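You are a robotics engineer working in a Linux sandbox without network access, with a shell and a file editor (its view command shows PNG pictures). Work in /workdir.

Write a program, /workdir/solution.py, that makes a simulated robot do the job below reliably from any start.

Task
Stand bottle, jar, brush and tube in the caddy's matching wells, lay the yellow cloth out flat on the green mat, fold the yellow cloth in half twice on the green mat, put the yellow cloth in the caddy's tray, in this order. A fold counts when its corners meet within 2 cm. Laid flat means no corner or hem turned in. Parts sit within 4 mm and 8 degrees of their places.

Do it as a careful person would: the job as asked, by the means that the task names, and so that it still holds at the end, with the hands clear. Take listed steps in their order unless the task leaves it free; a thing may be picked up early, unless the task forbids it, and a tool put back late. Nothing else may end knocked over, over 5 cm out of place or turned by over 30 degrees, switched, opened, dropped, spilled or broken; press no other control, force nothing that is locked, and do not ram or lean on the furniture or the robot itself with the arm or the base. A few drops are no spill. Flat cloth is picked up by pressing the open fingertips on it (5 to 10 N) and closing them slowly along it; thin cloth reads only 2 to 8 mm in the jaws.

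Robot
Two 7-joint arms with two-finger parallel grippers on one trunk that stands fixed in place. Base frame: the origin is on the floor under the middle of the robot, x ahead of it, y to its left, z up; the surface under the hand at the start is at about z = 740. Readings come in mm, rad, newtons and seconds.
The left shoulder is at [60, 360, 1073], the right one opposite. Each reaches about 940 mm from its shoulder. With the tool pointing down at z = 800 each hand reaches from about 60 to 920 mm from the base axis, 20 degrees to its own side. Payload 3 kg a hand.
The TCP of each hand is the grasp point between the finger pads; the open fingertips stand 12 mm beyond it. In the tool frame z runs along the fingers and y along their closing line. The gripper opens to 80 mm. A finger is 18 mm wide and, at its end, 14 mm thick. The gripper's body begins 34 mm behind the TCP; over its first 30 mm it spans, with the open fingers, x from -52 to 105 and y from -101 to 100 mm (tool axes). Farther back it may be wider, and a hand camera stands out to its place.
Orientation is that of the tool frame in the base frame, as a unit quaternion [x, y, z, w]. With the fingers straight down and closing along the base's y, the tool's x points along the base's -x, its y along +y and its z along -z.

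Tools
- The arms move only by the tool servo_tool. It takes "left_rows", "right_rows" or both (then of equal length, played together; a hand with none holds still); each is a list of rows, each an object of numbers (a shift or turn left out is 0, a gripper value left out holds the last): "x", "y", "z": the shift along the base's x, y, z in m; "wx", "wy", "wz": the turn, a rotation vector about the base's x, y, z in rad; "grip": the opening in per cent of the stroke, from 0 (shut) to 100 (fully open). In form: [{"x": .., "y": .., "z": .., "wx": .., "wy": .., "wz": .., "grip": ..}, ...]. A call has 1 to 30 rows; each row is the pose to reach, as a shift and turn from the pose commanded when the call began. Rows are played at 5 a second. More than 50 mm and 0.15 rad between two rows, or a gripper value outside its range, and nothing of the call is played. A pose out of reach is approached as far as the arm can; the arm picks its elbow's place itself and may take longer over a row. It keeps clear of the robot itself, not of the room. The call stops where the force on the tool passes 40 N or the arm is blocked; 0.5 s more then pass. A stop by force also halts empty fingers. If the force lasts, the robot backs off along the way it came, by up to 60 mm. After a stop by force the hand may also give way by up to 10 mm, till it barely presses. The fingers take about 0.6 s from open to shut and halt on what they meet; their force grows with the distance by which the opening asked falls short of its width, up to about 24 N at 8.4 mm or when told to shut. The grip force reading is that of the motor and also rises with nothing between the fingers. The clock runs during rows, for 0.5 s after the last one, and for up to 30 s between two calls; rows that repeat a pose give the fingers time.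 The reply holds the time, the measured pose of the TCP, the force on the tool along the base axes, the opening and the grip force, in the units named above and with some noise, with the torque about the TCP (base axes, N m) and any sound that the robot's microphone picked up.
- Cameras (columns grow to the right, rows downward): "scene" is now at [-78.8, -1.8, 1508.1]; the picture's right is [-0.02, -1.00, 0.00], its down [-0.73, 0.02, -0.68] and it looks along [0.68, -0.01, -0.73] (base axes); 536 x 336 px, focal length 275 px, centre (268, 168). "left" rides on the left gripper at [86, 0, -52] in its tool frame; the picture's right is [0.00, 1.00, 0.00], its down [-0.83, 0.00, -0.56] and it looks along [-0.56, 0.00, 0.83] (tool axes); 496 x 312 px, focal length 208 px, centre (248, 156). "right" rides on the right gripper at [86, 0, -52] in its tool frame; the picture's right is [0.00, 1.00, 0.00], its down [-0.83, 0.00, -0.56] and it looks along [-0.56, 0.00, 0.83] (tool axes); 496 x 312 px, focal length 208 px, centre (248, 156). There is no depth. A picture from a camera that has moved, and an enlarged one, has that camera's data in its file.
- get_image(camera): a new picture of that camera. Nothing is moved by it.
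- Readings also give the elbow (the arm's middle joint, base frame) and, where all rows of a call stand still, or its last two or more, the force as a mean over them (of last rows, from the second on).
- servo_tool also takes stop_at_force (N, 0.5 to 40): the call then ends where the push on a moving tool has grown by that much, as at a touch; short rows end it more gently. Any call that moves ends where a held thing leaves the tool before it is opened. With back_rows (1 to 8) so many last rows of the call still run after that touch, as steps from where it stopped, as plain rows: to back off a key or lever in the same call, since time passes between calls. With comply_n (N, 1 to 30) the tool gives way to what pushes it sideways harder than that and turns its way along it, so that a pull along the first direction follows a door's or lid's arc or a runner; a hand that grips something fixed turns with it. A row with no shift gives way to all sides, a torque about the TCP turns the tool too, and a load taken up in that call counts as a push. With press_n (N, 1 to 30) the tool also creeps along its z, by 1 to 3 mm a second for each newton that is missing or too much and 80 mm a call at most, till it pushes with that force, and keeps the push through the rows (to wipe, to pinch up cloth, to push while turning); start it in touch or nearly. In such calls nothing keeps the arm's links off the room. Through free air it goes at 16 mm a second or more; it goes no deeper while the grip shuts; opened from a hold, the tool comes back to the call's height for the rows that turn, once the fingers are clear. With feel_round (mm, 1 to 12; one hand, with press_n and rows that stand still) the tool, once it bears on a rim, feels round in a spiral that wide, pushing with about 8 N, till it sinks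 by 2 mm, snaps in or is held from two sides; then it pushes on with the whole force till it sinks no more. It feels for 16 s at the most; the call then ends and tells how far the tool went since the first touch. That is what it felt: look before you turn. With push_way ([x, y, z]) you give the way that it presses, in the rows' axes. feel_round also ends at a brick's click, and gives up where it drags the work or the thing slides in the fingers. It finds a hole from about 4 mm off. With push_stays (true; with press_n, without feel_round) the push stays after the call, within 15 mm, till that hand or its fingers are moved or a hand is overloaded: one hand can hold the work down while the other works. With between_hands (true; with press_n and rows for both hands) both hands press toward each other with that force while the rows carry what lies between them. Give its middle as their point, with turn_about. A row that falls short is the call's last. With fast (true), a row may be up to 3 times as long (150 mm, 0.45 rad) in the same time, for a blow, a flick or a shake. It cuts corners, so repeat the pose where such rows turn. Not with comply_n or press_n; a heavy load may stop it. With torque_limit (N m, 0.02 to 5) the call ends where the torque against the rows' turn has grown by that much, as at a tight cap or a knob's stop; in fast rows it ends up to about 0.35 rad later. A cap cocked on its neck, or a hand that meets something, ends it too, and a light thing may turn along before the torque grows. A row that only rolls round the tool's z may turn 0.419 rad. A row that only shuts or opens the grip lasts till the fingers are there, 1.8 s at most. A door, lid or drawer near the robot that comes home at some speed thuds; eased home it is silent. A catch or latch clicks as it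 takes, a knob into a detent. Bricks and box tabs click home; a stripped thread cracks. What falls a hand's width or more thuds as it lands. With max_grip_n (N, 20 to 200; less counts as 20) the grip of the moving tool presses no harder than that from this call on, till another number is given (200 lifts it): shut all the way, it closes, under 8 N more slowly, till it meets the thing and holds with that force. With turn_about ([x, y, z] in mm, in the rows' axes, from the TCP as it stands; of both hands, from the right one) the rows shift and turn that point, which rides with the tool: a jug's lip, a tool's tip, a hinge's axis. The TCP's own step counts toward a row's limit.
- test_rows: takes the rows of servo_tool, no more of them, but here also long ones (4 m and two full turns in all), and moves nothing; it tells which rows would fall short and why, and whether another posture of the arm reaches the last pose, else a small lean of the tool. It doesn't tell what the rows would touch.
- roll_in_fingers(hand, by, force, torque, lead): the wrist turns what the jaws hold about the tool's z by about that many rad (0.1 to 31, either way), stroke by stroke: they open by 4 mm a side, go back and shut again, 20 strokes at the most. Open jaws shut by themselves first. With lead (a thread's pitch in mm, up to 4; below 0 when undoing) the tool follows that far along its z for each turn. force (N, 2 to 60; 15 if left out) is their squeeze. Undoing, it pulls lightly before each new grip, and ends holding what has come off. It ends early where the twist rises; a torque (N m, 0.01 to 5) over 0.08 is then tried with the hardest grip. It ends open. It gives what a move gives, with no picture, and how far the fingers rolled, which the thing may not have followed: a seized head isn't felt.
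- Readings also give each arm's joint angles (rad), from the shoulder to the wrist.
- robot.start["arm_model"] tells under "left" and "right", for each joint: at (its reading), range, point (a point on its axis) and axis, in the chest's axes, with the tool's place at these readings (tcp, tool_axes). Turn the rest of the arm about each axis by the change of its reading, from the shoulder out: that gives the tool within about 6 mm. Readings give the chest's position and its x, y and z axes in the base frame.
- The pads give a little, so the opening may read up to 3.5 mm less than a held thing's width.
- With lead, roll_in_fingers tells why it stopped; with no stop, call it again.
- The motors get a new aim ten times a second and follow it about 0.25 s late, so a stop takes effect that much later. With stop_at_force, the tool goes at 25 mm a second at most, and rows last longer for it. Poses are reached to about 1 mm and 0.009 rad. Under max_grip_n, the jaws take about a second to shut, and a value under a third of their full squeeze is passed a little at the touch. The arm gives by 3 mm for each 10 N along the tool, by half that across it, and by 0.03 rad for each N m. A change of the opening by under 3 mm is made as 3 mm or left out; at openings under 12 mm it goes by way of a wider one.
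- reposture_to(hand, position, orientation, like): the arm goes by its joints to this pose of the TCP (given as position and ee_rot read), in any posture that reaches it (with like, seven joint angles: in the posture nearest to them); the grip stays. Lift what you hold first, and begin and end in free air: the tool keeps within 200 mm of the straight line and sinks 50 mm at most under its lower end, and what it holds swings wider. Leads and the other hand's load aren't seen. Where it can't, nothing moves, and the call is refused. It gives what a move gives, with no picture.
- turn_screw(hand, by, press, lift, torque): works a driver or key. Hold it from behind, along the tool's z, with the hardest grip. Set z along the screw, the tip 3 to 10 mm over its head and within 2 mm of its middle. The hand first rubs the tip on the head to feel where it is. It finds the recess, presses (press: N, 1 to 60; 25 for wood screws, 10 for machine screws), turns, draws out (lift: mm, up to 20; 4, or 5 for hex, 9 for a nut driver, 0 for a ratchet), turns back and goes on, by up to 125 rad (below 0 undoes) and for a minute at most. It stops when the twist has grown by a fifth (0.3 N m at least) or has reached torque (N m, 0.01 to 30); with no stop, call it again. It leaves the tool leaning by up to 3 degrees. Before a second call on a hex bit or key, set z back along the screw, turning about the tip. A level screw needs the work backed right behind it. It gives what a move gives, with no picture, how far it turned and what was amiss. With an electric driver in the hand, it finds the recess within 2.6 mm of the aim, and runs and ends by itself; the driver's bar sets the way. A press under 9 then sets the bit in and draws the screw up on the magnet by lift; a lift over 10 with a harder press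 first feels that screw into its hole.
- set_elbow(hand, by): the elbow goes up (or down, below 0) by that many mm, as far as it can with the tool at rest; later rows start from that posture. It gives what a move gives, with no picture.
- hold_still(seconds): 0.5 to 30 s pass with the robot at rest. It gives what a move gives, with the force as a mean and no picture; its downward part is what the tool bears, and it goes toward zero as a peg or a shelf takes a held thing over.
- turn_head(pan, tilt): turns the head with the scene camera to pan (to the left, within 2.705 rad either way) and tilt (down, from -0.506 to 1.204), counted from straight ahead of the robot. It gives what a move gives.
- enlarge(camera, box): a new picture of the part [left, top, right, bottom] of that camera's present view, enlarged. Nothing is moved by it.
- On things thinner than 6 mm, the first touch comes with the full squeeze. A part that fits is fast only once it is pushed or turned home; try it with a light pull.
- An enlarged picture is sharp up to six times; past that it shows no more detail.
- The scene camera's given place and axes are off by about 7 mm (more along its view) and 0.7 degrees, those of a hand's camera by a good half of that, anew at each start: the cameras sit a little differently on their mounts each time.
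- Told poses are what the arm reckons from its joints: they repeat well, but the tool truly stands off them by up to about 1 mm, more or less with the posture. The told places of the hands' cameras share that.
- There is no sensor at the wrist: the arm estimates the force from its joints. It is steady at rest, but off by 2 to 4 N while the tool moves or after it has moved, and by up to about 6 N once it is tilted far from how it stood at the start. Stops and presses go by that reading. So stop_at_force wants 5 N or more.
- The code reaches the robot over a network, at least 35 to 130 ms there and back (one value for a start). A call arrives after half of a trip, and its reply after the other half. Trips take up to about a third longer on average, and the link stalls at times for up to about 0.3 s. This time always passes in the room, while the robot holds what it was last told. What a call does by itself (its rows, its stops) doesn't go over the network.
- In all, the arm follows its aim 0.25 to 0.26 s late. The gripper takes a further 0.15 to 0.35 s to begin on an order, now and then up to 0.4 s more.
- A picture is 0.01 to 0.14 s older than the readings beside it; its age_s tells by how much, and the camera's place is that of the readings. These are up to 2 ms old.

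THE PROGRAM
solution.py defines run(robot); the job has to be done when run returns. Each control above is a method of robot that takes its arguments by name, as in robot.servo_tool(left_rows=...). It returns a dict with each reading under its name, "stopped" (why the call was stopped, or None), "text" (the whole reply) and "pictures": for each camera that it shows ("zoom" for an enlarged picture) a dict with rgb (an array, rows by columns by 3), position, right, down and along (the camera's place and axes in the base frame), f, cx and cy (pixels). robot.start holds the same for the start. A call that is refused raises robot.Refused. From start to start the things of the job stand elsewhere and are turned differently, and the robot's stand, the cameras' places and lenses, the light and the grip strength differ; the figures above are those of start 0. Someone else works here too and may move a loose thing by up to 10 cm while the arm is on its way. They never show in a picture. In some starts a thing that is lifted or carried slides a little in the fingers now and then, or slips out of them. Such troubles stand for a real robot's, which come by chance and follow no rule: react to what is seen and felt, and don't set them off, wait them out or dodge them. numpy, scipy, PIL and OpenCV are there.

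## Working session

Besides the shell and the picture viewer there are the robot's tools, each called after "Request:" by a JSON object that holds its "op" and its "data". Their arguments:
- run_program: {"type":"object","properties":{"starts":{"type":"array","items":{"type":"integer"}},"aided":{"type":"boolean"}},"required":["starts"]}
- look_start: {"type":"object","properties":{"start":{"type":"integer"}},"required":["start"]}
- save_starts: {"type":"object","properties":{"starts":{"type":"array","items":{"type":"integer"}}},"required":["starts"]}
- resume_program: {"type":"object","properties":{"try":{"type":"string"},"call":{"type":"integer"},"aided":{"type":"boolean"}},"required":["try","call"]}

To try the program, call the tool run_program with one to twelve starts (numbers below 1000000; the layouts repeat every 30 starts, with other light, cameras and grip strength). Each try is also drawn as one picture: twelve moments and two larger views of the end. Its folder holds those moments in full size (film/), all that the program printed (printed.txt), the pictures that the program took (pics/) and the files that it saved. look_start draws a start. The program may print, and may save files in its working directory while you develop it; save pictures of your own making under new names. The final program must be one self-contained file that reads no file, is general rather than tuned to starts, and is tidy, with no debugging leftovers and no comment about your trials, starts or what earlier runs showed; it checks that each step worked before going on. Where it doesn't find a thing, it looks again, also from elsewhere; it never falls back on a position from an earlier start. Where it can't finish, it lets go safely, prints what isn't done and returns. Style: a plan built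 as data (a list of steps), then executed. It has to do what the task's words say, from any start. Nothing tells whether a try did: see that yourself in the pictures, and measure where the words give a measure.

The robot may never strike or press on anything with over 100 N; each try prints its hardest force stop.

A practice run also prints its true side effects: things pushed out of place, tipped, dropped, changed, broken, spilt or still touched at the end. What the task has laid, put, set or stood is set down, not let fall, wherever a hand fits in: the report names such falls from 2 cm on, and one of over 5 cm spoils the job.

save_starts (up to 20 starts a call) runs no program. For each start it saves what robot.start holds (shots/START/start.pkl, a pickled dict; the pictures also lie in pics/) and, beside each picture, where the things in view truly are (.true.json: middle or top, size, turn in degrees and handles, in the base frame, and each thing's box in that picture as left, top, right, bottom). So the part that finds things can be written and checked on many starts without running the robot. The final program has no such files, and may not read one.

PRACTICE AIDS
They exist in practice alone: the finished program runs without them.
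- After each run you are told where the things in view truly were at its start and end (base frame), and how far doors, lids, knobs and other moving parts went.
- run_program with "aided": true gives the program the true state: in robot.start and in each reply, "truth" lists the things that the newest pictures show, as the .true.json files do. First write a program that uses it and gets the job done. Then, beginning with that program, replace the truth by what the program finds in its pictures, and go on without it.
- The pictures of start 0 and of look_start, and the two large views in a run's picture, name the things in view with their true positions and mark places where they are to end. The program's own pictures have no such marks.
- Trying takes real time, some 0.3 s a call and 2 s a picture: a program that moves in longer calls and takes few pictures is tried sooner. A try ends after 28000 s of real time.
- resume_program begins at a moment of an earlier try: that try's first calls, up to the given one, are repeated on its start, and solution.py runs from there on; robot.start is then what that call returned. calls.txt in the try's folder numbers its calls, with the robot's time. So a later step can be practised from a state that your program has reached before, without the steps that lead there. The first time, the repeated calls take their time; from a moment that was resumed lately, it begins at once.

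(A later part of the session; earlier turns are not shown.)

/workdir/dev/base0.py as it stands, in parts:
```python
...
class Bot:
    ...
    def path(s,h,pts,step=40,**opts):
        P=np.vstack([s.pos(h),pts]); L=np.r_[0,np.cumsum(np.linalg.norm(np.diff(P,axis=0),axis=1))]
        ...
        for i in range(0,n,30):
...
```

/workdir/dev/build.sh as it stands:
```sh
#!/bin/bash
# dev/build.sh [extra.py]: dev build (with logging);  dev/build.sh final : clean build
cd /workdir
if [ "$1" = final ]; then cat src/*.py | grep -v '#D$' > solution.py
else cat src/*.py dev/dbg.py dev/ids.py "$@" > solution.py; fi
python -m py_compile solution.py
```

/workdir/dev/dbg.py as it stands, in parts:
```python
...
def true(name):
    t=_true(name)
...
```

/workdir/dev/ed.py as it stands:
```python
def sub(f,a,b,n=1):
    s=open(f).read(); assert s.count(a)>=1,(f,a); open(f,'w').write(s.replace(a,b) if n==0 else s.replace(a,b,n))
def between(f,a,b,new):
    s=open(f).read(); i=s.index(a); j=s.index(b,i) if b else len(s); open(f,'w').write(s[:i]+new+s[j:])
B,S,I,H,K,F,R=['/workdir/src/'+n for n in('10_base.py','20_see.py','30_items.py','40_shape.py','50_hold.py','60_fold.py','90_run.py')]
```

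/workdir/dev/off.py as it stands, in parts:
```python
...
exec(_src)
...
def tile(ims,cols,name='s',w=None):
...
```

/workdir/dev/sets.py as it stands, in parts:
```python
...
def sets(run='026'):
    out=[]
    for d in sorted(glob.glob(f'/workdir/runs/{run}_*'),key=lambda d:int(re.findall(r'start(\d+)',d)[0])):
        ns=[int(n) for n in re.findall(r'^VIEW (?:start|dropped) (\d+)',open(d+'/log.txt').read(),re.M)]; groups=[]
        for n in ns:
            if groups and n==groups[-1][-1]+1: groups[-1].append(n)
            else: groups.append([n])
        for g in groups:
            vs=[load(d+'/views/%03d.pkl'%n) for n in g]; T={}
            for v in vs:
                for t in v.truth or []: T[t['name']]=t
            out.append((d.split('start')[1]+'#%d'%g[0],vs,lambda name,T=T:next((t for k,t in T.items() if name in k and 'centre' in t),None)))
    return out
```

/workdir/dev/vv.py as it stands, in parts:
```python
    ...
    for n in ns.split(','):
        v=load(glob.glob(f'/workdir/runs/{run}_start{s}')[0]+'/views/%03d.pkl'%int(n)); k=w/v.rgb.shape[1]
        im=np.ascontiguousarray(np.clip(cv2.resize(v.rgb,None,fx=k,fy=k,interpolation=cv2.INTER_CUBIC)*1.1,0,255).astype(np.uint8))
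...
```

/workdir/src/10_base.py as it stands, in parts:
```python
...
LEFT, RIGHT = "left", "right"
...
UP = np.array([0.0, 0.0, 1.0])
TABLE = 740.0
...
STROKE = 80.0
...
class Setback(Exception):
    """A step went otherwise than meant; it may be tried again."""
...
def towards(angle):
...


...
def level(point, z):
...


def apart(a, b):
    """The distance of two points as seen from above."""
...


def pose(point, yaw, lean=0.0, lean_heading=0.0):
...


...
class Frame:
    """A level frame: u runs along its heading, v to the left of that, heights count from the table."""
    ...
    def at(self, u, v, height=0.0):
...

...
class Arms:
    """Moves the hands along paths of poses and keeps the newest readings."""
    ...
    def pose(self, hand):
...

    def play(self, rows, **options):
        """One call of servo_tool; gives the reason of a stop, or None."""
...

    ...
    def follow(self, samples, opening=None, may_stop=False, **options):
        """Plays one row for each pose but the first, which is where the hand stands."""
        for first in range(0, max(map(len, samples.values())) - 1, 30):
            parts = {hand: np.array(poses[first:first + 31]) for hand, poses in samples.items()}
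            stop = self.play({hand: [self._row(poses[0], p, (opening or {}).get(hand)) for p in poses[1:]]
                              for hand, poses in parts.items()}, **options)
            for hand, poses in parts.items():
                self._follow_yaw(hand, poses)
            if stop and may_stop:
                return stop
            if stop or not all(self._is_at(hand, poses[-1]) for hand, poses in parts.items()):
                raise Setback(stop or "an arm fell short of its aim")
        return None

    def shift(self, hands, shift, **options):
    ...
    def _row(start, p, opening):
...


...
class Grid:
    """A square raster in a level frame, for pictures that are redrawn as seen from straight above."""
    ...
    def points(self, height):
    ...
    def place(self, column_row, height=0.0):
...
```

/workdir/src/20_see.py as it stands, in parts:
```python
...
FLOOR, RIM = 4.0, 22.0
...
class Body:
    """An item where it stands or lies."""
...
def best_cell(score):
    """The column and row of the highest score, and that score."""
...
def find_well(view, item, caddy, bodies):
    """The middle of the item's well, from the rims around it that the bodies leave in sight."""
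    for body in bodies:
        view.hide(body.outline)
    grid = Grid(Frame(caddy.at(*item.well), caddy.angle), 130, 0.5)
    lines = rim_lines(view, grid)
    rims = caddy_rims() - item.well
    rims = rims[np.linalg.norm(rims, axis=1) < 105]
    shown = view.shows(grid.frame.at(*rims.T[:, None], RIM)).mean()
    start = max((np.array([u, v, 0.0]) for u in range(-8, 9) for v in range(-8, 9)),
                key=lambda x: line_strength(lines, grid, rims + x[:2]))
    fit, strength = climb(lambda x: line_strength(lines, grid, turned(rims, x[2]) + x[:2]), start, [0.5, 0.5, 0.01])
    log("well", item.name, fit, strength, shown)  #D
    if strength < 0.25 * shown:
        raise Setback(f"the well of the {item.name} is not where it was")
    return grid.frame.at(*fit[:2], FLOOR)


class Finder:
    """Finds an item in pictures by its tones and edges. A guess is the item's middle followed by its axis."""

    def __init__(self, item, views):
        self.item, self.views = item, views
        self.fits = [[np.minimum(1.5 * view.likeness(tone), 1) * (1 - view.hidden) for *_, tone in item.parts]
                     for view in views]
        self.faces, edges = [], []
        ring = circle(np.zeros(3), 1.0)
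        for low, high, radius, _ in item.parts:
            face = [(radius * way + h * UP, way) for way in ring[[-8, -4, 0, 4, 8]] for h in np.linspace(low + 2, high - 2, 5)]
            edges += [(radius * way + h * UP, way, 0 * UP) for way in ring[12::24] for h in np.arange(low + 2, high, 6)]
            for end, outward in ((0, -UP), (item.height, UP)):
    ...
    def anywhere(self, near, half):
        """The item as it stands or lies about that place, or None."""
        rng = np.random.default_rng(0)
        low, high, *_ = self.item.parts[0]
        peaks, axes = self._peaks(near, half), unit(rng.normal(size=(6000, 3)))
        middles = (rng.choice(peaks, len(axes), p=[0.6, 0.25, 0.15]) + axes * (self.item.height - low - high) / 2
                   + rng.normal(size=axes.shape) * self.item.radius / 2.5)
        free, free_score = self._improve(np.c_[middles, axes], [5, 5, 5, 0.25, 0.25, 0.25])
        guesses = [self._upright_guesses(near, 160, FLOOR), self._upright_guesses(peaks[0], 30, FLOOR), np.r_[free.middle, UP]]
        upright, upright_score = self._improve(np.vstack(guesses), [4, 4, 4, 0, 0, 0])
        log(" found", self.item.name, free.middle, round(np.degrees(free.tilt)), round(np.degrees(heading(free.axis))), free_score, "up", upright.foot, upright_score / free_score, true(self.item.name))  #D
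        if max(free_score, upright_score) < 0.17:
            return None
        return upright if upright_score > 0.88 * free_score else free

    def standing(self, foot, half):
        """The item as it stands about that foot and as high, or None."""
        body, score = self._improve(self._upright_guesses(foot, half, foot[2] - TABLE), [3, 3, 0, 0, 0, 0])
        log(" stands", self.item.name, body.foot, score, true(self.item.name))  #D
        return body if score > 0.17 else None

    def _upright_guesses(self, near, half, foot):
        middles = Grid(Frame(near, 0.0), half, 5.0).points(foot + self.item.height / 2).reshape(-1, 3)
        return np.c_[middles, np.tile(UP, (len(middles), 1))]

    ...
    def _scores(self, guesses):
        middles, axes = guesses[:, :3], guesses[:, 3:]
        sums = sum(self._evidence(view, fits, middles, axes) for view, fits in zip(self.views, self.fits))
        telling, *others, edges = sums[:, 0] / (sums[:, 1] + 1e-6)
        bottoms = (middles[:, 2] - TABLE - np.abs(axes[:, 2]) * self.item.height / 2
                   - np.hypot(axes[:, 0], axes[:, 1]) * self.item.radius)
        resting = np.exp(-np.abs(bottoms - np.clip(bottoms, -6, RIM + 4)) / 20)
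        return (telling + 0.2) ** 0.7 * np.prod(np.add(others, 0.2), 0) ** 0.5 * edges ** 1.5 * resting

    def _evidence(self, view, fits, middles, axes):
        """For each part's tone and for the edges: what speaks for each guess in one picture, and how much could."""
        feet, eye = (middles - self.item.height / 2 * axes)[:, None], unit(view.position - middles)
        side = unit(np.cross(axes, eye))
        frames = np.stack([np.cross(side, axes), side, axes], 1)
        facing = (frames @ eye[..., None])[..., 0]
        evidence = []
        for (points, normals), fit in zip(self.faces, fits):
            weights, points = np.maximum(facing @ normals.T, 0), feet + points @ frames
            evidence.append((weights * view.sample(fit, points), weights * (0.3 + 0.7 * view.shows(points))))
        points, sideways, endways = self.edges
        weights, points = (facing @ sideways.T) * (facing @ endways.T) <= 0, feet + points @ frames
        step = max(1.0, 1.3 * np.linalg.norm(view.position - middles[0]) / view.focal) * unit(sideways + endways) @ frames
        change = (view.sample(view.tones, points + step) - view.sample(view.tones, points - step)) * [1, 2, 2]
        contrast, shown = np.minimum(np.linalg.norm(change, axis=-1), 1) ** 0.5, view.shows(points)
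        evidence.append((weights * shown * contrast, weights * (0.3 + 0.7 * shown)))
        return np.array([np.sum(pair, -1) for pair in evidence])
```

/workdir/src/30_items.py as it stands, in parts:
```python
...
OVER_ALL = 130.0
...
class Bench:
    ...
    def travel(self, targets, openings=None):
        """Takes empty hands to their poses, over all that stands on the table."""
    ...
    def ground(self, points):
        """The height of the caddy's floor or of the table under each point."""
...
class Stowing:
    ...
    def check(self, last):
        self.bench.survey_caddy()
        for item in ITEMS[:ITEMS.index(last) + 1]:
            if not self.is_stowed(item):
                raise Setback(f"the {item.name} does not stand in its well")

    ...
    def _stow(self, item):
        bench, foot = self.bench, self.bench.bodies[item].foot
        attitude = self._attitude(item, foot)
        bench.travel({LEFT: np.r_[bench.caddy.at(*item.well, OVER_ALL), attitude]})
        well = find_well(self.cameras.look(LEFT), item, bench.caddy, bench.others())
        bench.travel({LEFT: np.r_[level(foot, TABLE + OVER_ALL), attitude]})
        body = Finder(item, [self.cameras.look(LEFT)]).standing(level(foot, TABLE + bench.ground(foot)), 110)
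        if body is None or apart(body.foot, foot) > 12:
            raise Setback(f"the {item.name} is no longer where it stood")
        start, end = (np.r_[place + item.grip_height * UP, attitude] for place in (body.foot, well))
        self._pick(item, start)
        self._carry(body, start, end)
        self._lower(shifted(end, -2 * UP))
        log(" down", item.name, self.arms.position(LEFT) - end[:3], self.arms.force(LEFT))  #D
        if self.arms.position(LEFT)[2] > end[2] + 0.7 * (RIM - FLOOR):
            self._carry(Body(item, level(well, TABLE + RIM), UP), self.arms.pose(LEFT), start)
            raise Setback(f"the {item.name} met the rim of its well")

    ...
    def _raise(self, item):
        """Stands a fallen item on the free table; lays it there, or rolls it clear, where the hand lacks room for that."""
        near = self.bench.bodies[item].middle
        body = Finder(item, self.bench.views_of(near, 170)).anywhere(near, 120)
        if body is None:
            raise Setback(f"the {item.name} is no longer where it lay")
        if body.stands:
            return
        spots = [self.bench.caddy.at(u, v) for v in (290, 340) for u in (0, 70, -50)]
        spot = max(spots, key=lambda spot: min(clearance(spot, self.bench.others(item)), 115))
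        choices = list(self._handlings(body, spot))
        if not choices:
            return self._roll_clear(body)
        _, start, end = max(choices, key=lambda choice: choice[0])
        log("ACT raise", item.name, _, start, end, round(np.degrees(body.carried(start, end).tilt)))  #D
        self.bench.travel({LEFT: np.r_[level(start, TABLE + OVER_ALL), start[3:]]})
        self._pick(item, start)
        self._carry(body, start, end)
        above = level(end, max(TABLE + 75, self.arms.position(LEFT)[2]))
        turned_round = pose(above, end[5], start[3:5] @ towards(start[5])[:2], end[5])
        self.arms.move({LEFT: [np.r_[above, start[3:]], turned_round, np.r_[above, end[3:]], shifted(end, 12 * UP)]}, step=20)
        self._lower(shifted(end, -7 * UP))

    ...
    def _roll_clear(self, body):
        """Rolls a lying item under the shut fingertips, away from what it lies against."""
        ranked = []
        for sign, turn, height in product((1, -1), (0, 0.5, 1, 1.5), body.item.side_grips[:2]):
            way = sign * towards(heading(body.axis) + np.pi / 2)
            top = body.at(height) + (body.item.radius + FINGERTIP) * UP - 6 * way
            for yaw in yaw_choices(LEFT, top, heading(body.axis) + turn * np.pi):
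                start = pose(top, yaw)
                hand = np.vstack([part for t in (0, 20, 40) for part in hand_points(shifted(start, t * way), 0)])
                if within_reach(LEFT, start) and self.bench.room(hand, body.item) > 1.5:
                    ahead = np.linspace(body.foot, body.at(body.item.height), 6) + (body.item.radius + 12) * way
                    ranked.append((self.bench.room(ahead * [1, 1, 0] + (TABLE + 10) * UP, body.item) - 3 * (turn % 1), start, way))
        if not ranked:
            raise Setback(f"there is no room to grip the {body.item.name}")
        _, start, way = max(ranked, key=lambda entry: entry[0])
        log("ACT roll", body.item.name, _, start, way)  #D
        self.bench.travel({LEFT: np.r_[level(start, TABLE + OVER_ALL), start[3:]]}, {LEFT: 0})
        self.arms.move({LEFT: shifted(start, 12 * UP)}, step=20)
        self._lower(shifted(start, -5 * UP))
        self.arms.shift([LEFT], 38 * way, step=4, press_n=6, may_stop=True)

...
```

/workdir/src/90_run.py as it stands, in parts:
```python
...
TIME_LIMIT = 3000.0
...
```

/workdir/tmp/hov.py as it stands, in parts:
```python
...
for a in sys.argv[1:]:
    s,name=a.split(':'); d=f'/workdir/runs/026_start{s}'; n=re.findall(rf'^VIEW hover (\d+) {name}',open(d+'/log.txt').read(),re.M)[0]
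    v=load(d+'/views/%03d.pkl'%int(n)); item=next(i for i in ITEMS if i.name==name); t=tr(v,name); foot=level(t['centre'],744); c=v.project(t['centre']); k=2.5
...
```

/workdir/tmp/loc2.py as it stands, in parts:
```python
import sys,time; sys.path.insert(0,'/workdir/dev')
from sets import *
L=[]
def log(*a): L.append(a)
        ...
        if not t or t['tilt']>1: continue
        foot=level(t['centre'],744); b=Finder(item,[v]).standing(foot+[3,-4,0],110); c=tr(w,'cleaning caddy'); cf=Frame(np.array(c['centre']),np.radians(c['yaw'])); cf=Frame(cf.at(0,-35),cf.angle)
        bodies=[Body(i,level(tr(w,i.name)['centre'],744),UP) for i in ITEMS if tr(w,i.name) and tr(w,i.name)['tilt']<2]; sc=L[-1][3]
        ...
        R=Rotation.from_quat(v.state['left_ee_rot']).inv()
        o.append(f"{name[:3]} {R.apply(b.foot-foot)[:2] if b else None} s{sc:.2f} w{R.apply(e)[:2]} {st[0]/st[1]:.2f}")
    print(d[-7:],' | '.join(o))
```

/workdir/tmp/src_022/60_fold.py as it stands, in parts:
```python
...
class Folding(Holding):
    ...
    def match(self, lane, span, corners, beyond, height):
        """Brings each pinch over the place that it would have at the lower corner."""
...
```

View /workdir/tmp/s.png

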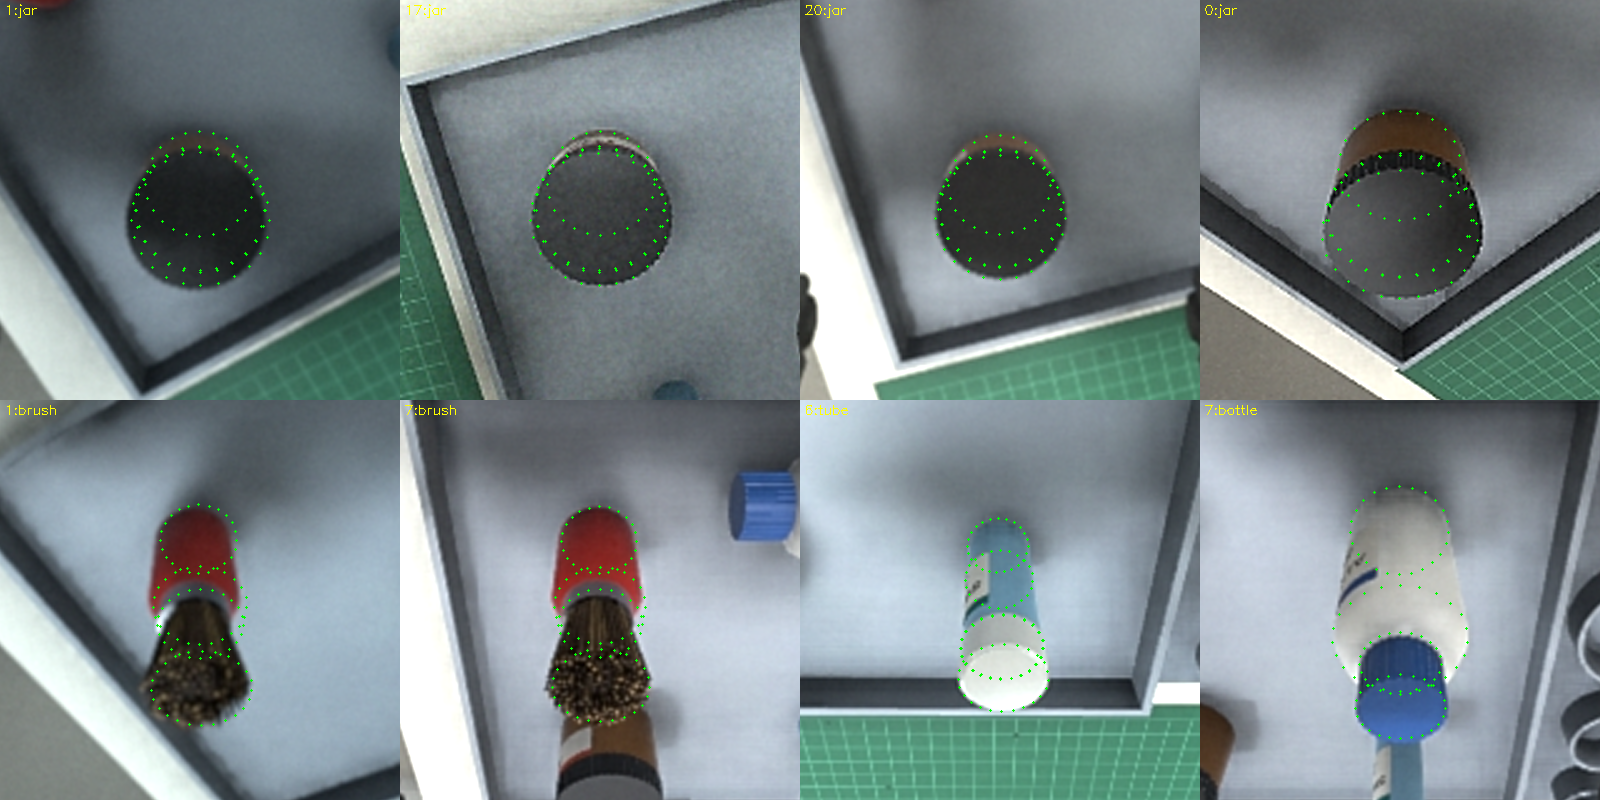

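```bash
cd /workdir; python - <<'E'
import sys; sys.path.insert(0,'/workdir/dev')
from ed import *
between(S,'    def standing(self','    def _upright_guesses','''    def standing(self, foot):
        """The item, to a millimetre, by its edges alone, if it stands within a centimetre of that foot; or None."""
        grid = Grid(Frame(foot, 0.0), 10, 0.4)
        middles = grid.points(foot[2] - TABLE + self.item.height / 2).reshape(-1, 3)
        contrast = self._shares(np.c_[middles, np.tile(UP, (len(middles), 1))])[-1]
        cell, score = best_cell(ndimage.gaussian_filter(contrast.reshape(len(grid.steps), -1), 1.5))
        log(" stands", self.item.name, grid.place(cell), score, true(self.item.name))  #D
        return Body(self.item, grid.place(cell, foot[2] - TABLE), UP) if score > 0.42 else None

''')
sub(S,'''    def _upright_guesses(self, near, half, foot):
        middles = Grid(Frame(near, 0.0), half, 5.0).points(foot + self.item.height / 2).reshape(-1, 3)
''','''    def _upright_guesses(self, near, half):
        middles = Grid(Frame(near, 0.0), half, 5.0).points(FLOOR + self.item.height / 2).reshape(-1, 3)
''')
sub(S,"self._upright_guesses(near, 160, FLOOR), self._upright_guesses(peaks[0], 30, FLOOR)","self._upright_guesses(near, 160), self._upright_guesses(peaks[0], 30)")
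sub(S,'''        sums = sum(self._evidence(view, fits, middles, axes) for view, fits in zip(self.views, self.fits))
        telling, *others, edges = sums[:, 0] / (sums[:, 1] + 1e-6)
''','''        telling, *others, edges = self._shares(guesses)
''')
sub(S,'''    def _evidence(self''','''    def _shares(self, guesses):
        sums = sum(self._evidence(view, fits, guesses[:, :3], guesses[:, 3:]) for view, fits in zip(self.views, self.fits))
        return sums[:, 0] / (sums[:, 1] + 1e-6)

    def _evidence(self''')
sub(S,"strength < 0.25 * shown","strength < 0.42 * shown")
sub(I,"np.r_[bench.caddy.at(*item.well, OVER_ALL), attitude]","pose(bench.caddy.at(*item.well, OVER_ALL), attitude[-1])")
sub(I,"bench.travel({LEFT: np.r_[level(foot, TABLE + OVER_ALL), attitude]})","bench.travel({LEFT: pose(level(foot, TABLE + OVER_ALL), attitude[-1])})")
sub(I,"TABLE + bench.ground(foot)), 110)","TABLE + bench.ground(foot)))")
sub(I,"if body is None or apart(body.foot, foot) > 12:","if body is None or apart(body.foot, foot) > 9:")
s=open('tmp/loc2.py').read()
s=s.replace("b=Finder(item,[v]).standing(foot+[3,-4,0],110);","F=Finder(item,[v]); ab=max((F.standing(foot+35*towards(a)),L[-1][3])[1] for a in range(6)); b=F.standing(foot+[3,-4,0]);").replace("s{sc:.2f}","s{sc:.2f}/{ab:.2f}").replace(" {st[0]/st[1]:.2f}","").replace("    print(d[-7:]","        if b: E.setdefault(name,[]).append([*R.apply(b.foot-foot-level(e,0))[:2],sc,ab])\n    if 0: print(d[-7:]").replace("L=[]","L=[]; E={}")
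s+="for k,v in E.items(): print(k,len(v),*[f'{n} {np.round(f(v,0),2).tolist()}' for n,f in (('mean',np.mean),('sd',np.std),('min',np.min),('max',np.max))])\n"
open('tmp/loc2.py','w').write(s)
E
python tmp/loc2.py
```

```text
brush 12 mean [-0.74, 0.09, 0.85, 0.57] sd [0.68, 0.59, 0.02, 0.09] min [-2.1, -0.58, 0.81, 0.42] max [0.13, 1.55, 0.88, 0.74]
bottle 12 mean [-1.04, 0.52, 0.57, 0.43] sd [0.54, 0.75, 0.04, 0.03] min [-2.11, -0.96, 0.52, 0.39] max [-0.05, 1.83, 0.69, 0.52]
jar 12 mean [-0.5, 0.64, 0.62, 0.45] sd [0.64, 0.38, 0.05, 0.03] min [-1.82, -0.02, 0.49, 0.41] max [0.73, 1.24, 0.69, 0.51]
tube 6 mean [-0.21, -0.12, 0.55, 0.36] sd [0.82, 0.73, 0.03, 0.01] min [-1.55, -1.17, 0.49, 0.33] max [0.76, 0.91, 0.6, 0.38]
```

```bash
cd /workdir; python - <<'E'
import sys; sys.path.insert(0,'/workdir/dev')
from ed import *
sub(S,'''        contrast = self._shares(np.c_[middles, np.tile(UP, (len(middles), 1))])[-1]
        cell, score = best_cell(ndimage.gaussian_filter(contrast.reshape(len(grid.steps), -1), 1.5))
        log(" stands", self.item.name, grid.place(cell), score, true(self.item.name))  #D
        return Body(self.item, grid.place(cell, foot[2] - TABLE), UP) if score > 0.42 else None
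''','''        contrast = self._shares(np.c_[middles, np.tile(UP, (len(middles), 1))])[-1]
        cell, _ = best_cell(ndimage.gaussian_filter(contrast.reshape(len(grid.steps), -1), 1.5))
        body = Body(self.item, grid.place(cell, foot[2] - TABLE), UP)
        log(" stands", self.item.name, body.middle, self._scores(np.r_[body.middle, UP][None])[0], true(self.item.name))  #D
        return body if self._scores(np.r_[body.middle, UP][None])[0] > self.LEAST_SCORE else None
''')
sub(S,"< 0.17:\n            return None","< self.LEAST_SCORE:\n            return None")
sub(S,'''followed by its axis."""
''','''followed by its axis."""

    LEAST_SCORE = 0.17
''')
E
cat > dev/x_items.py <<'E'
CLOTH_TOO=False; TIME_LIMIT=700; DROP=0.0
_follow=Arms.follow
def follow(s,samples,opening=None,may_stop=False,**o):
    names=[sys._getframe(k).f_code.co_name for k in (1,2,3)]; rng=DBG.setdefault('rng',np.random.default_rng(DBG['sid']+SEED))
    if names[1:]==['_carry','_stow']:
        item=sys._getframe(3).f_locals['item']
        if item not in DBG.setdefault('tried',set()):
            DBG['tried'].add(item)
            if rng.random()<DROP:
                P=samples[LEFT]; hi=[k for k,p in enumerate(P) if p[2]>P[-1][2]-4 and apart(p,P[-1])>4]; k=int(rng.choice(hi)); log('TESTDROP',item.name,round(apart(P[k],P[-1])))
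                s.play({LEFT:[s._row(P[0],p,STROKE if j>=k-1 else None) for j,p in enumerate(list(P[1:k+1])+[P[k]]*3)][:30]}); raise Setback('test drop')
    return _follow(s,samples,opening,may_stop,**o)
Arms.follow=follow; SEED=0
E
cat > dev/si.py <<'E'
# dev/si.py RUN [starts]: items summary
import sys,re,glob,ast,numpy as np
run=sys.argv[1]
dirs=[f'/workdir/runs/{run}_start{s}' for s in sys.argv[2:]] or sorted(glob.glob(f'/workdir/runs/{run}_*'),key=lambda d:int(re.findall(r'start(\d+)',d)[0]))
SC={}
for d in dirs:
    o=[]
    for l in open(d+'/log.txt'):
        w=l.split()
        if l.startswith(' found'):
            m=re.match(r" found (\w+) (\[.*?\]) (\S+) (\S+) (\S+) up (\[.*?\]) (\S+) (.*)",l); t=ast.literal_eval(m[8]); up=float(m[7])>.88; sc=float(m[5])*max(1,float(m[7]))
            if t:
                c=np.array(ast.literal_eval(m[2])); f=np.array(ast.literal_eval(m[6])); e=np.linalg.norm((f-t['centre'])[:2]) if up else np.linalg.norm(c-t['centre']); tl=0 if up else int(m[3])
                if t['tilt']<4: SC.setdefault(m[1],[]).append((sc,float(m[7]),e,f[2]-744 if f[2]<755 else 0))
                if e>7 or abs(tl-t['tilt'])>11 or sc<.2: o.append(f"?{m[1]}(e{e:.0f} t{tl}/{t['tilt']} s{sc:.2f} up{m[7]})")
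                last=globals().setdefault('LAST',{}); last[m[1]]=t['tilt']
        elif l.startswith(' down'): o.append(w[1]+'%+.0f'%float(w[4][:-1]))
        elif l.startswith('TESTDROP'): o.append(f'DROP {w[1]}@{w[2]}')
        elif l.startswith('ACT raise'): o.append(f"raise {w[2]} t{LAST.get(w[2])}->{w[-1]}")
        elif l.startswith('ACT roll'): o.append(f"ROLL {w[2]}")
        elif l.startswith('STOP') and '40 N' in l: o.append('**40N@'+w[1])
        elif l.startswith('SETBACK') and 'test drop' not in l and 'does not stand in' not in l and 'cloth' not in l: o.append('<'+w[1]+' '+l.split(' : ')[1].strip().replace("'",'')[:95]+'>')
        elif l.startswith('DONE') and 'tube' in l: o.append('DONE '+w[1])
    print(d.split('_',1)[1],*o)
for k,v in SC.items(): print(k,len(v),'score,up,err,z min',np.min(v,0).round(2).tolist(),'max',np.max(v,0).round(2).tolist())
E
dev/build.sh dev/x_items.py
```

```text
(no output)
```

Request:
{"op": "run_program", "data": {"starts": [1,2,4,5,6,8,11,14,17,19], "aided": true}}

```text
start 1: the program ran to its end; ended at 282 s after 135 calls; force stops 0; side effects: none; picture: runs/027_start1/film.png
truly, at the start (base frame, mm): alcohol bottle middle [477.0, 223.0, 788.0], turned -45.0 degrees; flux jar middle [481.0, 78.0, 765.0], turned -45.0 degrees; dusting brush middle [407.0, 145.0, 783.0], turned -45.0 degrees; swab tube middle [548.0, 152.0, 778.0], turned -45.0 degrees; yellow cloth middle [819.0, -133.0, 758.0], its own corners [[892.0, -68.0, 741.0], [866.0, -154.0, 741.0], [788.0, -187.0, 744.0], [729.0, -60.0, 741.0]], 21% lying open; green mat top [827.0, -120.0, 740.0], turned -45.0 degrees; caddy's tray top [481.0, 148.0, 744.0], turned -45.0 degrees; cleaning caddy middle [506.0, 173.0,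 751.0], turned -45.0 degrees
truly, at the end (base frame, mm): alcohol bottle middle [523.0, 309.0, 788.0], turned -45.0 degrees; flux jar middle [570.0, 264.0, 765.0], turned -45.0 degrees; dusting brush middle [610.0, 222.0, 783.0], turned -45.0 degrees; swab tube middle [646.0, 189.0, 778.0], turned -45.0 degrees; yellow cloth middle [819.0, -133.0, 758.0], its own corners [[892.0, -68.0, 741.0], [866.0, -154.0, 741.0], [788.0, -187.0, 744.0], [729.0, -60.0, 741.0]], 21% lying open; green mat top [827.0, -120.0, 740.0], turned -45.0 degrees; caddy's tray top [480.0, 149.0, 744.0], turned -45.0 degrees; cleaning caddy middle [504.0, 174.0, 751.0], turned -45.0 degrees
All is done.

start 2: the program ran to its end; ended at 228 s after 110 calls; force stops 0; side effects: none; picture: runs/027_start2/film.png
truly, at the start (base frame, mm): alcohol bottle middle [477.0, 152.0, 788.0], turned -45.0 degrees; flux jar middle [481.0, 7.0, 765.0], turned -45.0 degrees; dusting brush middle [407.0, 74.0, 783.0], turned -45.0 degrees; swab tube middle [548.0, 81.0, 778.0], turned -45.0 degrees; yellow cloth middle [819.0, -204.0, 758.0], its own corners [[892.0, -138.0, 741.0], [866.0, -225.0, 741.0], [788.0, -258.0, 744.0], [729.0, -131.0, 741.0]], 21% lying open; green mat top [827.0, -191.0, 740.0], turned -45.0 degrees; caddy's tray top [481.0, 78.0, 744.0], turned -45.0 degrees; cleaning caddy middle [506.0, 103.0, 751.0], turned -45.0 degrees
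truly, at the end (base frame, mm): alcohol bottle middle [524.0, 241.0, 788.0], turned -45.0 degrees; flux jar middle [569.0, 194.0, 765.0], turned -45.0 degrees; dusting brush middle [611.0, 152.0, 783.0], turned -45.0 degrees; swab tube middle [648.0, 116.0, 778.0], turned -45.0 degrees; yellow cloth middle [819.0, -204.0, 758.0], its own corners [[892.0, -138.0, 741.0], [866.0, -225.0, 741.0], [788.0, -258.0, 744.0], [729.0, -131.0, 741.0]], 21% lying open; green mat top [827.0, -191.0, 740.0], turned -45.0 degrees; caddy's tray top [481.0, 78.0, 744.0], turned -45.0 degrees; cleaning caddy middle [505.0, 103.0, 751.0], turned -45.0 degrees
All is done.

start 4: the program ran to its end; ended at 217 s after 108 calls; force stops 0; side effects: none; picture: runs/027_start4/film.png
truly, at the start (base frame, mm): alcohol bottle middle [477.0, 152.0, 788.0], turned -45.0 degrees; flux jar middle [481.0, 7.0, 765.0], turned -45.0 degrees; dusting brush middle [407.0, 74.0, 783.0], turned -45.0 degrees; swab tube middle [548.0, 81.0, 778.0], turned -45.0 degrees; yellow cloth middle [819.0, -204.0, 758.0], its own corners [[892.0, -138.0, 741.0], [866.0, -225.0, 741.0], [788.0, -258.0, 744.0], [729.0, -131.0, 741.0]], 21% lying open; green mat top [827.0, -191.0, 740.0], turned -45.0 degrees; caddy's tray top [481.0, 78.0, 744.0], turned -45.0 degrees; cleaning caddy middle [506.0, 103.0, 751.0], turned -45.0 degrees
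truly, at the end (base frame, mm): alcohol bottle middle [524.0, 240.0, 788.0], turned -45.0 degrees; flux jar middle [570.0, 194.0, 765.0], turned -50.0 degrees; dusting brush middle [612.0, 151.0, 783.0], turned -45.0 degrees; swab tube middle [649.0, 116.0, 778.0], turned -45.0 degrees; yellow cloth middle [819.0, -204.0, 758.0], its own corners [[892.0, -138.0, 741.0], [866.0, -225.0, 741.0], [788.0, -258.0, 744.0], [729.0, -131.0, 741.0]], 21% lying open; green mat top [827.0, -191.0, 740.0], turned -45.0 degrees; caddy's tray top [481.0, 78.0, 744.0], turned -45.0 degrees; cleaning caddy middle [506.0, 103.0, 751.0], turned -45.0 degrees
All is done.

start 5: the program ran to its end; ended at 490 s after 250 calls; force stops 0; side effects: none; picture: runs/027_start5/film.png
truly, at the start (base frame, mm): alcohol bottle middle [477.0, 152.0, 788.0], turned -45.0 degrees; flux jar middle [481.0, 7.0, 765.0], turned -45.0 degrees; dusting brush middle [407.0, 74.0, 783.0], turned -45.0 degrees; swab tube middle [548.0, 81.0, 778.0], turned -45.0 degrees; yellow cloth middle [819.0, -204.0, 758.0], its own corners [[892.0, -138.0, 741.0], [866.0, -225.0, 741.0], [788.0, -258.0, 744.0], [729.0, -131.0, 741.0]], 21% lying open; green mat top [827.0, -191.0, 740.0], turned -45.0 degrees; caddy's tray top [481.0, 78.0, 744.0], turned -45.0 degrees; cleaning caddy middle [506.0, 103.0, 751.0], turned -45.0 degrees
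truly, at the end (base frame, mm): alcohol bottle middle [523.0, 240.0, 788.0], turned -45.0 degrees; flux jar middle [569.0, 193.0, 765.0], turned -45.0 degrees; dusting brush middle [407.0, 74.0, 783.0], turned -45.0 degrees; swab tube middle [548.0, 81.0, 778.0], turned -45.0 degrees; yellow cloth middle [819.0, -204.0, 758.0], its own corners [[892.0, -138.0, 741.0], [866.0, -225.0, 741.0], [788.0, -258.0, 744.0], [729.0, -131.0, 741.0]], 21% lying open; green mat top [827.0, -191.0, 740.0], turned -45.0 degrees; caddy's tray top [481.0, 78.0, 744.0], turned -45.0 degrees; cleaning caddy middle [506.0, 103.0, 751.0], turned -45.0 degrees
Not done: stand the jar in its well; stand the brush in its well; stand the tube in its well

start 6: the program ran to its end; ended at 492 s after 235 calls; force stops 0; side effects: none; picture: runs/027_start6/film.png
truly, at the start (base frame, mm): alcohol bottle middle [442.0, 187.0, 788.0], turned -45.0 degrees; flux jar middle [445.0, 42.0, 765.0], turned -45.0 degrees; dusting brush middle [371.0, 110.0, 783.0], turned -45.0 degrees; swab tube middle [513.0, 117.0, 778.0], turned -45.0 degrees; yellow cloth middle [784.0, -168.0, 758.0], its own corners [[857.0, -103.0, 741.0], [831.0, -190.0, 741.0], [752.0, -223.0, 744.0], [694.0, -95.0, 741.0]], 21% lying open; green mat top [792.0, -156.0, 740.0], turned -45.0 degrees; caddy's tray top [445.0, 113.0, 744.0], turned -45.0 degrees; cleaning caddy middle [470.0, 138.0, 751.0], turned -45.0 degrees
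truly, at the end (base frame, mm): alcohol bottle middle [440.0, 188.0, 788.0], turned -46.0 degrees; flux jar middle [491.0, 149.0, 765.0], turned -106.0 degrees; dusting brush middle [538.0, 112.0, 783.0], turned -38.0 degrees; swab tube middle [576.0, 83.0, 778.0], turned -38.0 degrees; yellow cloth middle [784.0, -168.0, 758.0], its own corners [[857.0, -103.0, 741.0], [831.0, -190.0, 741.0], [752.0, -223.0, 744.0], [694.0, -95.0, 741.0]], 21% lying open; green mat top [792.0, -156.0, 740.0], turned -45.0 degrees; caddy's tray top [416.0, 24.0, 744.0], turned -38.0 degrees
All is done.

start 8: the program ran to its end; ended at 668 s after 321 calls; force stops 0; side effects: none; picture: runs/027_start8/film.png
truly, at the start (base frame, mm): alcohol bottle middle [442.0, 258.0, 788.0], turned -45.0 degrees; flux jar middle [445.0, 113.0, 765.0], turned -45.0 degrees; dusting brush middle [371.0, 180.0, 783.0], turned -45.0 degrees; swab tube middle [513.0, 187.0, 778.0], turned -45.0 degrees; yellow cloth middle [784.0, -98.0, 758.0], its own corners [[857.0, -32.0, 741.0], [831.0, -119.0, 741.0], [752.0, -152.0, 744.0], [694.0, -24.0, 741.0]], 21% lying open; green mat top [792.0, -85.0, 740.0], turned -45.0 degrees; caddy's tray top [445.0, 184.0, 744.0], turned -45.0 degrees; cleaning caddy middle [470.0, 209.0, 751.0], turned -45.0 degrees
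truly, at the end (base frame, mm): alcohol bottle middle [488.0, 348.0, 788.0], turned -45.0 degrees; flux jar middle [535.0, 301.0, 765.0], turned -45.0 degrees; dusting brush middle [578.0, 259.0, 783.0], turned -46.0 degrees; swab tube middle [611.0, 224.0, 778.0], turned -46.0 degrees; yellow cloth middle [784.0, -98.0, 758.0], its own corners [[857.0, -32.0, 741.0], [831.0, -119.0, 741.0], [752.0, -152.0, 744.0], [694.0, -24.0, 741.0]], 21% lying open; green mat top [792.0, -85.0, 740.0], turned -45.0 degrees; caddy's tray top [445.0, 185.0, 744.0], turned -45.0 degrees; cleaning caddy middle [470.0, 209.0, 751.0], turned -45.0 degrees
Not done: stand the tube in its well

start 11: the program ran to its end; ended at 491 s after 237 calls; force stops 0; side effects: none; picture: runs/027_start11/film.png
truly, at the start (base frame, mm): alcohol bottle middle [477.0, 152.0, 788.0], turned -45.0 degrees; flux jar middle [481.0, 7.0, 765.0], turned -45.0 degrees; dusting brush middle [407.0, 74.0, 783.0], turned -45.0 degrees; swab tube middle [548.0, 81.0, 778.0], turned -45.0 degrees; yellow cloth middle [819.0, -204.0, 758.0], its own corners [[892.0, -138.0, 741.0], [866.0, -225.0, 741.0], [788.0, -258.0, 744.0], [729.0, -131.0, 741.0]], 21% lying open; caddy's tray top [481.0, 78.0, 744.0], turned -45.0 degrees; cleaning caddy middle [506.0, 103.0, 751.0], turned -45.0 degrees
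truly, at the end (base frame, mm): alcohol bottle middle [550.0, 260.0, 788.0], turned -42.0 degrees; flux jar middle [597.0, 215.0, 765.0], turned -43.0 degrees; dusting brush middle [393.0, 83.0, 783.0], turned -35.0 degrees; swab tube middle [580.0, 103.0, 778.0], turned -43.0 degrees; yellow cloth middle [819.0, -204.0, 758.0], its own corners [[892.0, -138.0, 741.0], [866.0, -225.0, 741.0], [788.0, -258.0, 744.0], [729.0, -131.0, 741.0]], 21% lying open; green mat top [827.0, -191.0, 740.0], turned -45.0 degrees; caddy's tray top [514.0, 97.0, 744.0], turned -43.0 degrees; cleaning caddy middle [537.0, 123.0, 751.0], turned -43.0 degrees
Not done: stand the jar in its well; stand the brush in its well; stand the tube in its well

start 14: the program ran to its end; ended at 708 s after 338 calls; force stops 0; side effects: none; picture: runs/027_start14/film.png
truly, at the start (base frame, mm): alcohol bottle middle [477.0, 152.0, 788.0], turned -45.0 degrees; flux jar middle [481.0, 7.0, 765.0], turned -45.0 degrees; dusting brush middle [407.0, 74.0, 783.0], turned -45.0 degrees; swab tube middle [548.0, 81.0, 778.0], turned -45.0 degrees; yellow cloth middle [819.0, -204.0, 758.0], its own corners [[892.0, -138.0, 741.0], [866.0, -225.0, 741.0], [788.0, -258.0, 744.0], [729.0, -131.0, 741.0]], 21% lying open; green mat top [827.0, -191.0, 740.0], turned -45.0 degrees; caddy's tray top [481.0, 78.0, 744.0], turned -45.0 degrees; cleaning caddy middle [506.0, 103.0, 751.0], turned -45.0 degrees
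truly, at the end (base frame, mm): alcohol bottle middle [551.0, 262.0, 788.0], turned -43.0 degrees; flux jar middle [599.0, 218.0, 765.0], turned -42.0 degrees; dusting brush middle [644.0, 176.0, 783.0], turned -28.0 degrees; swab tube middle [679.0, 143.0, 778.0], turned -43.0 degrees; yellow cloth middle [819.0, -204.0, 758.0], its own corners [[892.0, -138.0, 741.0], [866.0, -225.0, 741.0], [788.0, -258.0, 744.0], [729.0, -131.0, 741.0]], 21% lying open; green mat top [827.0, -191.0, 740.0], turned -45.0 degrees; caddy's tray top [514.0, 99.0, 744.0], turned -43.0 degrees; cleaning caddy middle [538.0, 124.0, 751.0], turned -43.0 degrees
Not done: stand the jar in its well; stand the brush in its well; stand the tube in its well

start 17: the program ran to its end; ended at 297 s after 143 calls; force stops 0; side effects: none; picture: runs/027_start17/film.png
truly, at the start (base frame, mm): alcohol bottle middle [407.0, 223.0, 788.0], turned -45.0 degrees; flux jar middle [410.0, 78.0, 765.0], turned -45.0 degrees; dusting brush middle [336.0, 145.0, 783.0], turned -45.0 degrees; swab tube middle [477.0, 152.0, 778.0], turned -45.0 degrees; yellow cloth middle [749.0, -133.0, 758.0], its own corners [[822.0, -68.0, 741.0], [795.0, -154.0, 741.0], [717.0, -187.0, 744.0], [659.0, -60.0, 741.0]], 21% lying open; green mat top [757.0, -120.0, 740.0], turned -45.0 degrees; caddy's tray top [410.0, 148.0, 744.0], turned -45.0 degrees; cleaning caddy middle [435.0, 173.0, 751.0], turned -45.0 degrees
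truly, at the end (base frame, mm): alcohol bottle middle [453.0, 309.0, 788.0], turned -45.0 degrees; flux jar middle [499.0, 265.0, 765.0], turned 115.0 degrees; dusting brush middle [541.0, 222.0, 783.0], turned -45.0 degrees; swab tube middle [576.0, 187.0, 778.0], turned -45.0 degrees; yellow cloth middle [749.0, -133.0, 758.0], its own corners [[822.0, -68.0, 741.0], [795.0, -154.0, 741.0], [717.0, -187.0, 744.0], [659.0, -60.0, 741.0]], 21% lying open; green mat top [757.0, -120.0, 740.0], turned -45.0 degrees; caddy's tray top [410.0, 148.0, 744.0], turned -45.0 degrees; cleaning caddy middle [434.0, 173.0, 751.0], turned -45.0 degrees
All is done.

start 19: the program ran to its end; ended at 181 s after 91 calls; force stops 0; side effects: none; picture: runs/027_start19/film.png
truly, at the start (base frame, mm): alcohol bottle middle [442.0, 187.0, 788.0], turned -45.0 degrees; flux jar middle [445.0, 42.0, 765.0], turned -45.0 degrees; dusting brush middle [371.0, 110.0, 783.0], turned -45.0 degrees; swab tube middle [513.0, 117.0, 778.0], turned -45.0 degrees; yellow cloth middle [784.0, -168.0, 758.0], its own corners [[857.0, -103.0, 741.0], [831.0, -190.0, 741.0], [752.0, -223.0, 744.0], [694.0, -95.0, 741.0]], 21% lying open; green mat top [792.0, -156.0, 740.0], turned -45.0 degrees; caddy's tray top [445.0, 113.0, 744.0], turned -45.0 degrees; cleaning caddy middle [470.0, 138.0, 751.0], turned -45.0 degrees
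truly, at the end (base frame, mm): alcohol bottle middle [488.0, 275.0, 788.0], turned -45.0 degrees; flux jar middle [535.0, 231.0, 765.0], turned -45.0 degrees; dusting brush middle [576.0, 188.0, 783.0], turned -45.0 degrees; swab tube middle [612.0, 153.0, 778.0], turned -45.0 degrees; yellow cloth middle [784.0, -168.0, 758.0], its own corners [[857.0, -103.0, 741.0], [831.0, -190.0, 741.0], [752.0, -223.0, 744.0], [694.0, -95.0, 741.0]], 21% lying open; green mat top [792.0, -156.0, 740.0], turned -45.0 degrees; caddy's tray top [445.0, 113.0, 744.0], turned -45.0 degrees; cleaning caddy middle [470.0, 138.0, 751.0], turned -45.0 degrees
All is done.
```

```bash
cd /workdir; python dev/si.py 027
```

```text
start1 bottle+0 jar-0 brush+5 ?jar(e3 t0/0 s0.17 up1.08) tube+0 ?jar(e3 t0/0 s0.17 up1.15) ?jar(e3 t0/0 s0.17 up1.08) ?tube(e3 t0/0 s0.13 up0.93) <203.3 the tube is no longer where it lay [stand, _raise]> ?jar(e3 t0/0 s0.18 up1.19) ?tube(e3 t0/0 s0.13 up0.91) <243.2 the tube is no longer where it lay [stand, _raise]> ?jar(e4 t0/0 s0.18 up1.06) ?tube(e5 t0/0 s0.19 up0.89) ?jar(e4 t0/0 s0.17 up1.06) DONE 274.8
start2 bottle-0 jar+1 brush+4 tube-0 ?tube(e7 t6/0 s0.27 up0.87) DONE 219.4
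start4 bottle-0 jar+0 ?jar(e3 t0/0 s0.17 up1.41) brush+2 ?jar(e4 t0/0 s0.17 up0.96) tube+0 ?jar(e4 t0/0 s0.16 up0.96) ?tube(e1 t0/0 s0.19 up0.9) DONE 212.7
start5 bottle+0 jar-0 ?jar(e5 t17/0 s0.28 up0.85) ?jar(e7 t21/0 s0.28 up0.81) ?jar(e6 t21/0 s0.27 up0.85) ?jar(e6 t20/0 s0.27 up0.87) ?jar(e6 t22/0 s0.28 up0.86) ?jar(e6 t20/0 s0.27 up0.84) ?jar(e6 t21/0 s0.28 up0.83) ?jar(e6 t21/0 s0.28 up0.83) ?jar(e6 t21/0 s0.28 up0.83) ?jar(e7 t21/0 s0.28 up0.85) ?jar(e6 t21/0 s0.27 up0.87) ?jar(e6 t21/0 s0.27 up0.84) ?jar(e6 t20/0 s0.27 up0.83) ?jar(e6 t22/0 s0.28 up0.81) ?jar(e7 t21/0 s0.27 up0.84) ?jar(e6 t21/0 s0.28 up0.82) ?jar(e6 t21/0 s0.28 up0.83)
start6 bottle+26 <47.5 the bottle met the rim of its well [stand, _stow]> jar-0 ?jar(e4 t18/0 s0.23 up0.88) raise jar t0->0 jar+0 ?jar(e6 t22/0 s0.26 up0.87) ?jar(e6 t22/0 s0.26 up0.88) raise jar t0->0 <271.6 stopped in row 6 (left hand): the held thing left the tool; the comman [stand, _raise, _carry]> brush+2 tube-1 DONE 480.8
start8 bottle-1 jar+0 brush+2 tube+0
start11 bottle+0 jar-0 brush+28 <123.3 the brush met the rim of its well [stand, _stow]> ?jar(e8 t23/0 s0.26 up0.77) ?jar(e6 t26/0 s0.23 up0.88) ?jar(e4 t19/0 s0.23 up0.88) ?jar(e6 t26/0 s0.23 up0.87) ?jar(e4 t16/0 s0.22 up0.87) ?jar(e6 t24/0 s0.23 up0.88) ?jar(e4 t18/0 s0.24 up0.85) ?jar(e250 t168/0 s0.24 up0.83) ?jar(e239 t166/0 s0.17 up0.47) <311.0 the jar is no longer where it lay [stand, _raise]> ?jar(e6 t22/0 s0.23 up0.88) ?jar(e4 t18/0 s0.23 up0.86) ?jar(e249 t167/0 s0.24 up0.86) ?jar(e243 t144/0 s0.16 up0.47) <370.4 the jar is no longer where it lay [stand, _raise]> ?jar(e6 t26/0 s0.22 up0.87) ?jar(e4 t18/0 s0.23 up0.87) ?jar(e7 t27/0 s0.23 up0.87) ?jar(e6 t25/0 s0.24 up0.87)
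start14 bottle+0 <78.5 stopped in row 5 (left hand): the held thing left the tool; the comman [stand, _stow, _carry]> jar-0 brush+28 <159.7 the brush met the rim of its well [stand, _stow]> brush+2 ?jar(e64 t148/0 s0.20 up0.85) ?jar(e64 t147/0 s0.20 up0.88) ?jar(e64 t149/0 s0.19 up0.87) ?jar(e0 t0/0 s0.19 up0.92) ?jar(e1 t0/0 s0.19 up0.89) tube+0 ?jar(e2 t0/0 s0.19 up0.91) ?tube(e8 t8/0 s0.18 up0.85) ?jar(e63 t148/0 s0.20 up0.87) ?tube(e7 t7/0 s0.17 up0.86) ?jar(e64 t149/0 s0.20 up0.83) ?tube(e8 t7/0 s0.17 up0.88) ?tube(e8 t15/0 s0.28 up0.77) ?jar(e64 t148/0 s0.19 up0.88) ?tube(e7 t8/0 s0.18 up0.86) ?tube(e1 t0/0 s0.12 up0.93) <375.1 the tube is no longer where it lay [stand, _raise]> ?jar(e64 t148/0 s0.20 up0.86) ?tube(e6 t6/0 s0.17 up0.86) ?jar(e63 t149/0 s0.20 up0.84) ?tube(e7 t8/0 s0.17 up0.85) ?jar(e1 t0/0 s0.19 up0.96) ?tube(e7 t7/0 s0.17 up0.85) ?tube(e9 t16/0 s0.27 up0.78) ?tube(e0 t0/0 s0.15 up0.96) <458.0 the tube is no longer where it lay [stand, _raise]> ?jar(e1 t0/0 s0.19 up0.91) ?tube(e7 t8/0 s0.17 up0.85) ?tube(e0 t0/0 s0.14 up0.94) <492.7 the tube is no longer where it lay [stand, _raise]> ?jar(e63 t149/0 s0.20 up0.86) ?tube(e8 t7/0 s0.17 up0.86) ?jar(e64 t148/0 s0.20 up0.83) ?tube(e7 t7/0 s0.18 up0.86) ?tube(e8 t8/0 s0.16 up0.87) ?tube(e8 t14/0 s0.28 up0.79) ?tube(e0 t0/0 s0.15 up0.95) <572.6 the tube is no longer where it lay [stand, _raise]> ?jar(e64 t149/0 s0.21 up0.8) ?tube(e7 t7/0 s0.18 up0.87) ?jar(e64 t149/0 s0.21 up0.81) ?tube(e7 t8/0 s0.17 up0.87) ?tube(e7 t14/0 s0.26 up0.76) ?jar(e65 t157/0 s0.19 up0.87) ?tube(e7 t7/0 s0.18 up0.86) ?tube(e0 t0/0 s0.15 up0.96) <670.0 the tube is no longer where it lay [stand, _raise]> ?jar(e63 t150/0 s0.20 up0.85) ?tube(e8 t8/0 s0.17 up0.86) ?tube(e8 t11/0 s0.28 up0.79)
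start17 bottle+0 jar+1 raise jar t0->0 jar+0 brush+2 tube-0 DONE 289.5
start19 bottle+1 jar+0 brush+2 ?jar(e2 t0/0 s0.18 up1.21) tube-0 ?jar(e2 t0/0 s0.18 up1.12) ?tube(e3 t0/0 s0.19 up0.89) DONE 172.1
bottle 157 score,up,err,z min [0.3, 0.97, 0.1, -2.1] max [0.66, 1.02, 2.25, 4.2]
jar 181 score,up,err,z min [0.16, 0.47, 0.2, -10.0] max [0.65, 1.68, 249.79, 7.8]
brush 157 score,up,err,z min [0.52, 0.88, 0.14, -4.0] max [0.79, 1.01, 6.81, 4.4]
tube 182 score,up,err,z min [0.12, 0.76, 0.1, -5.3] max [0.5, 1.0, 8.91, 5.8]
```

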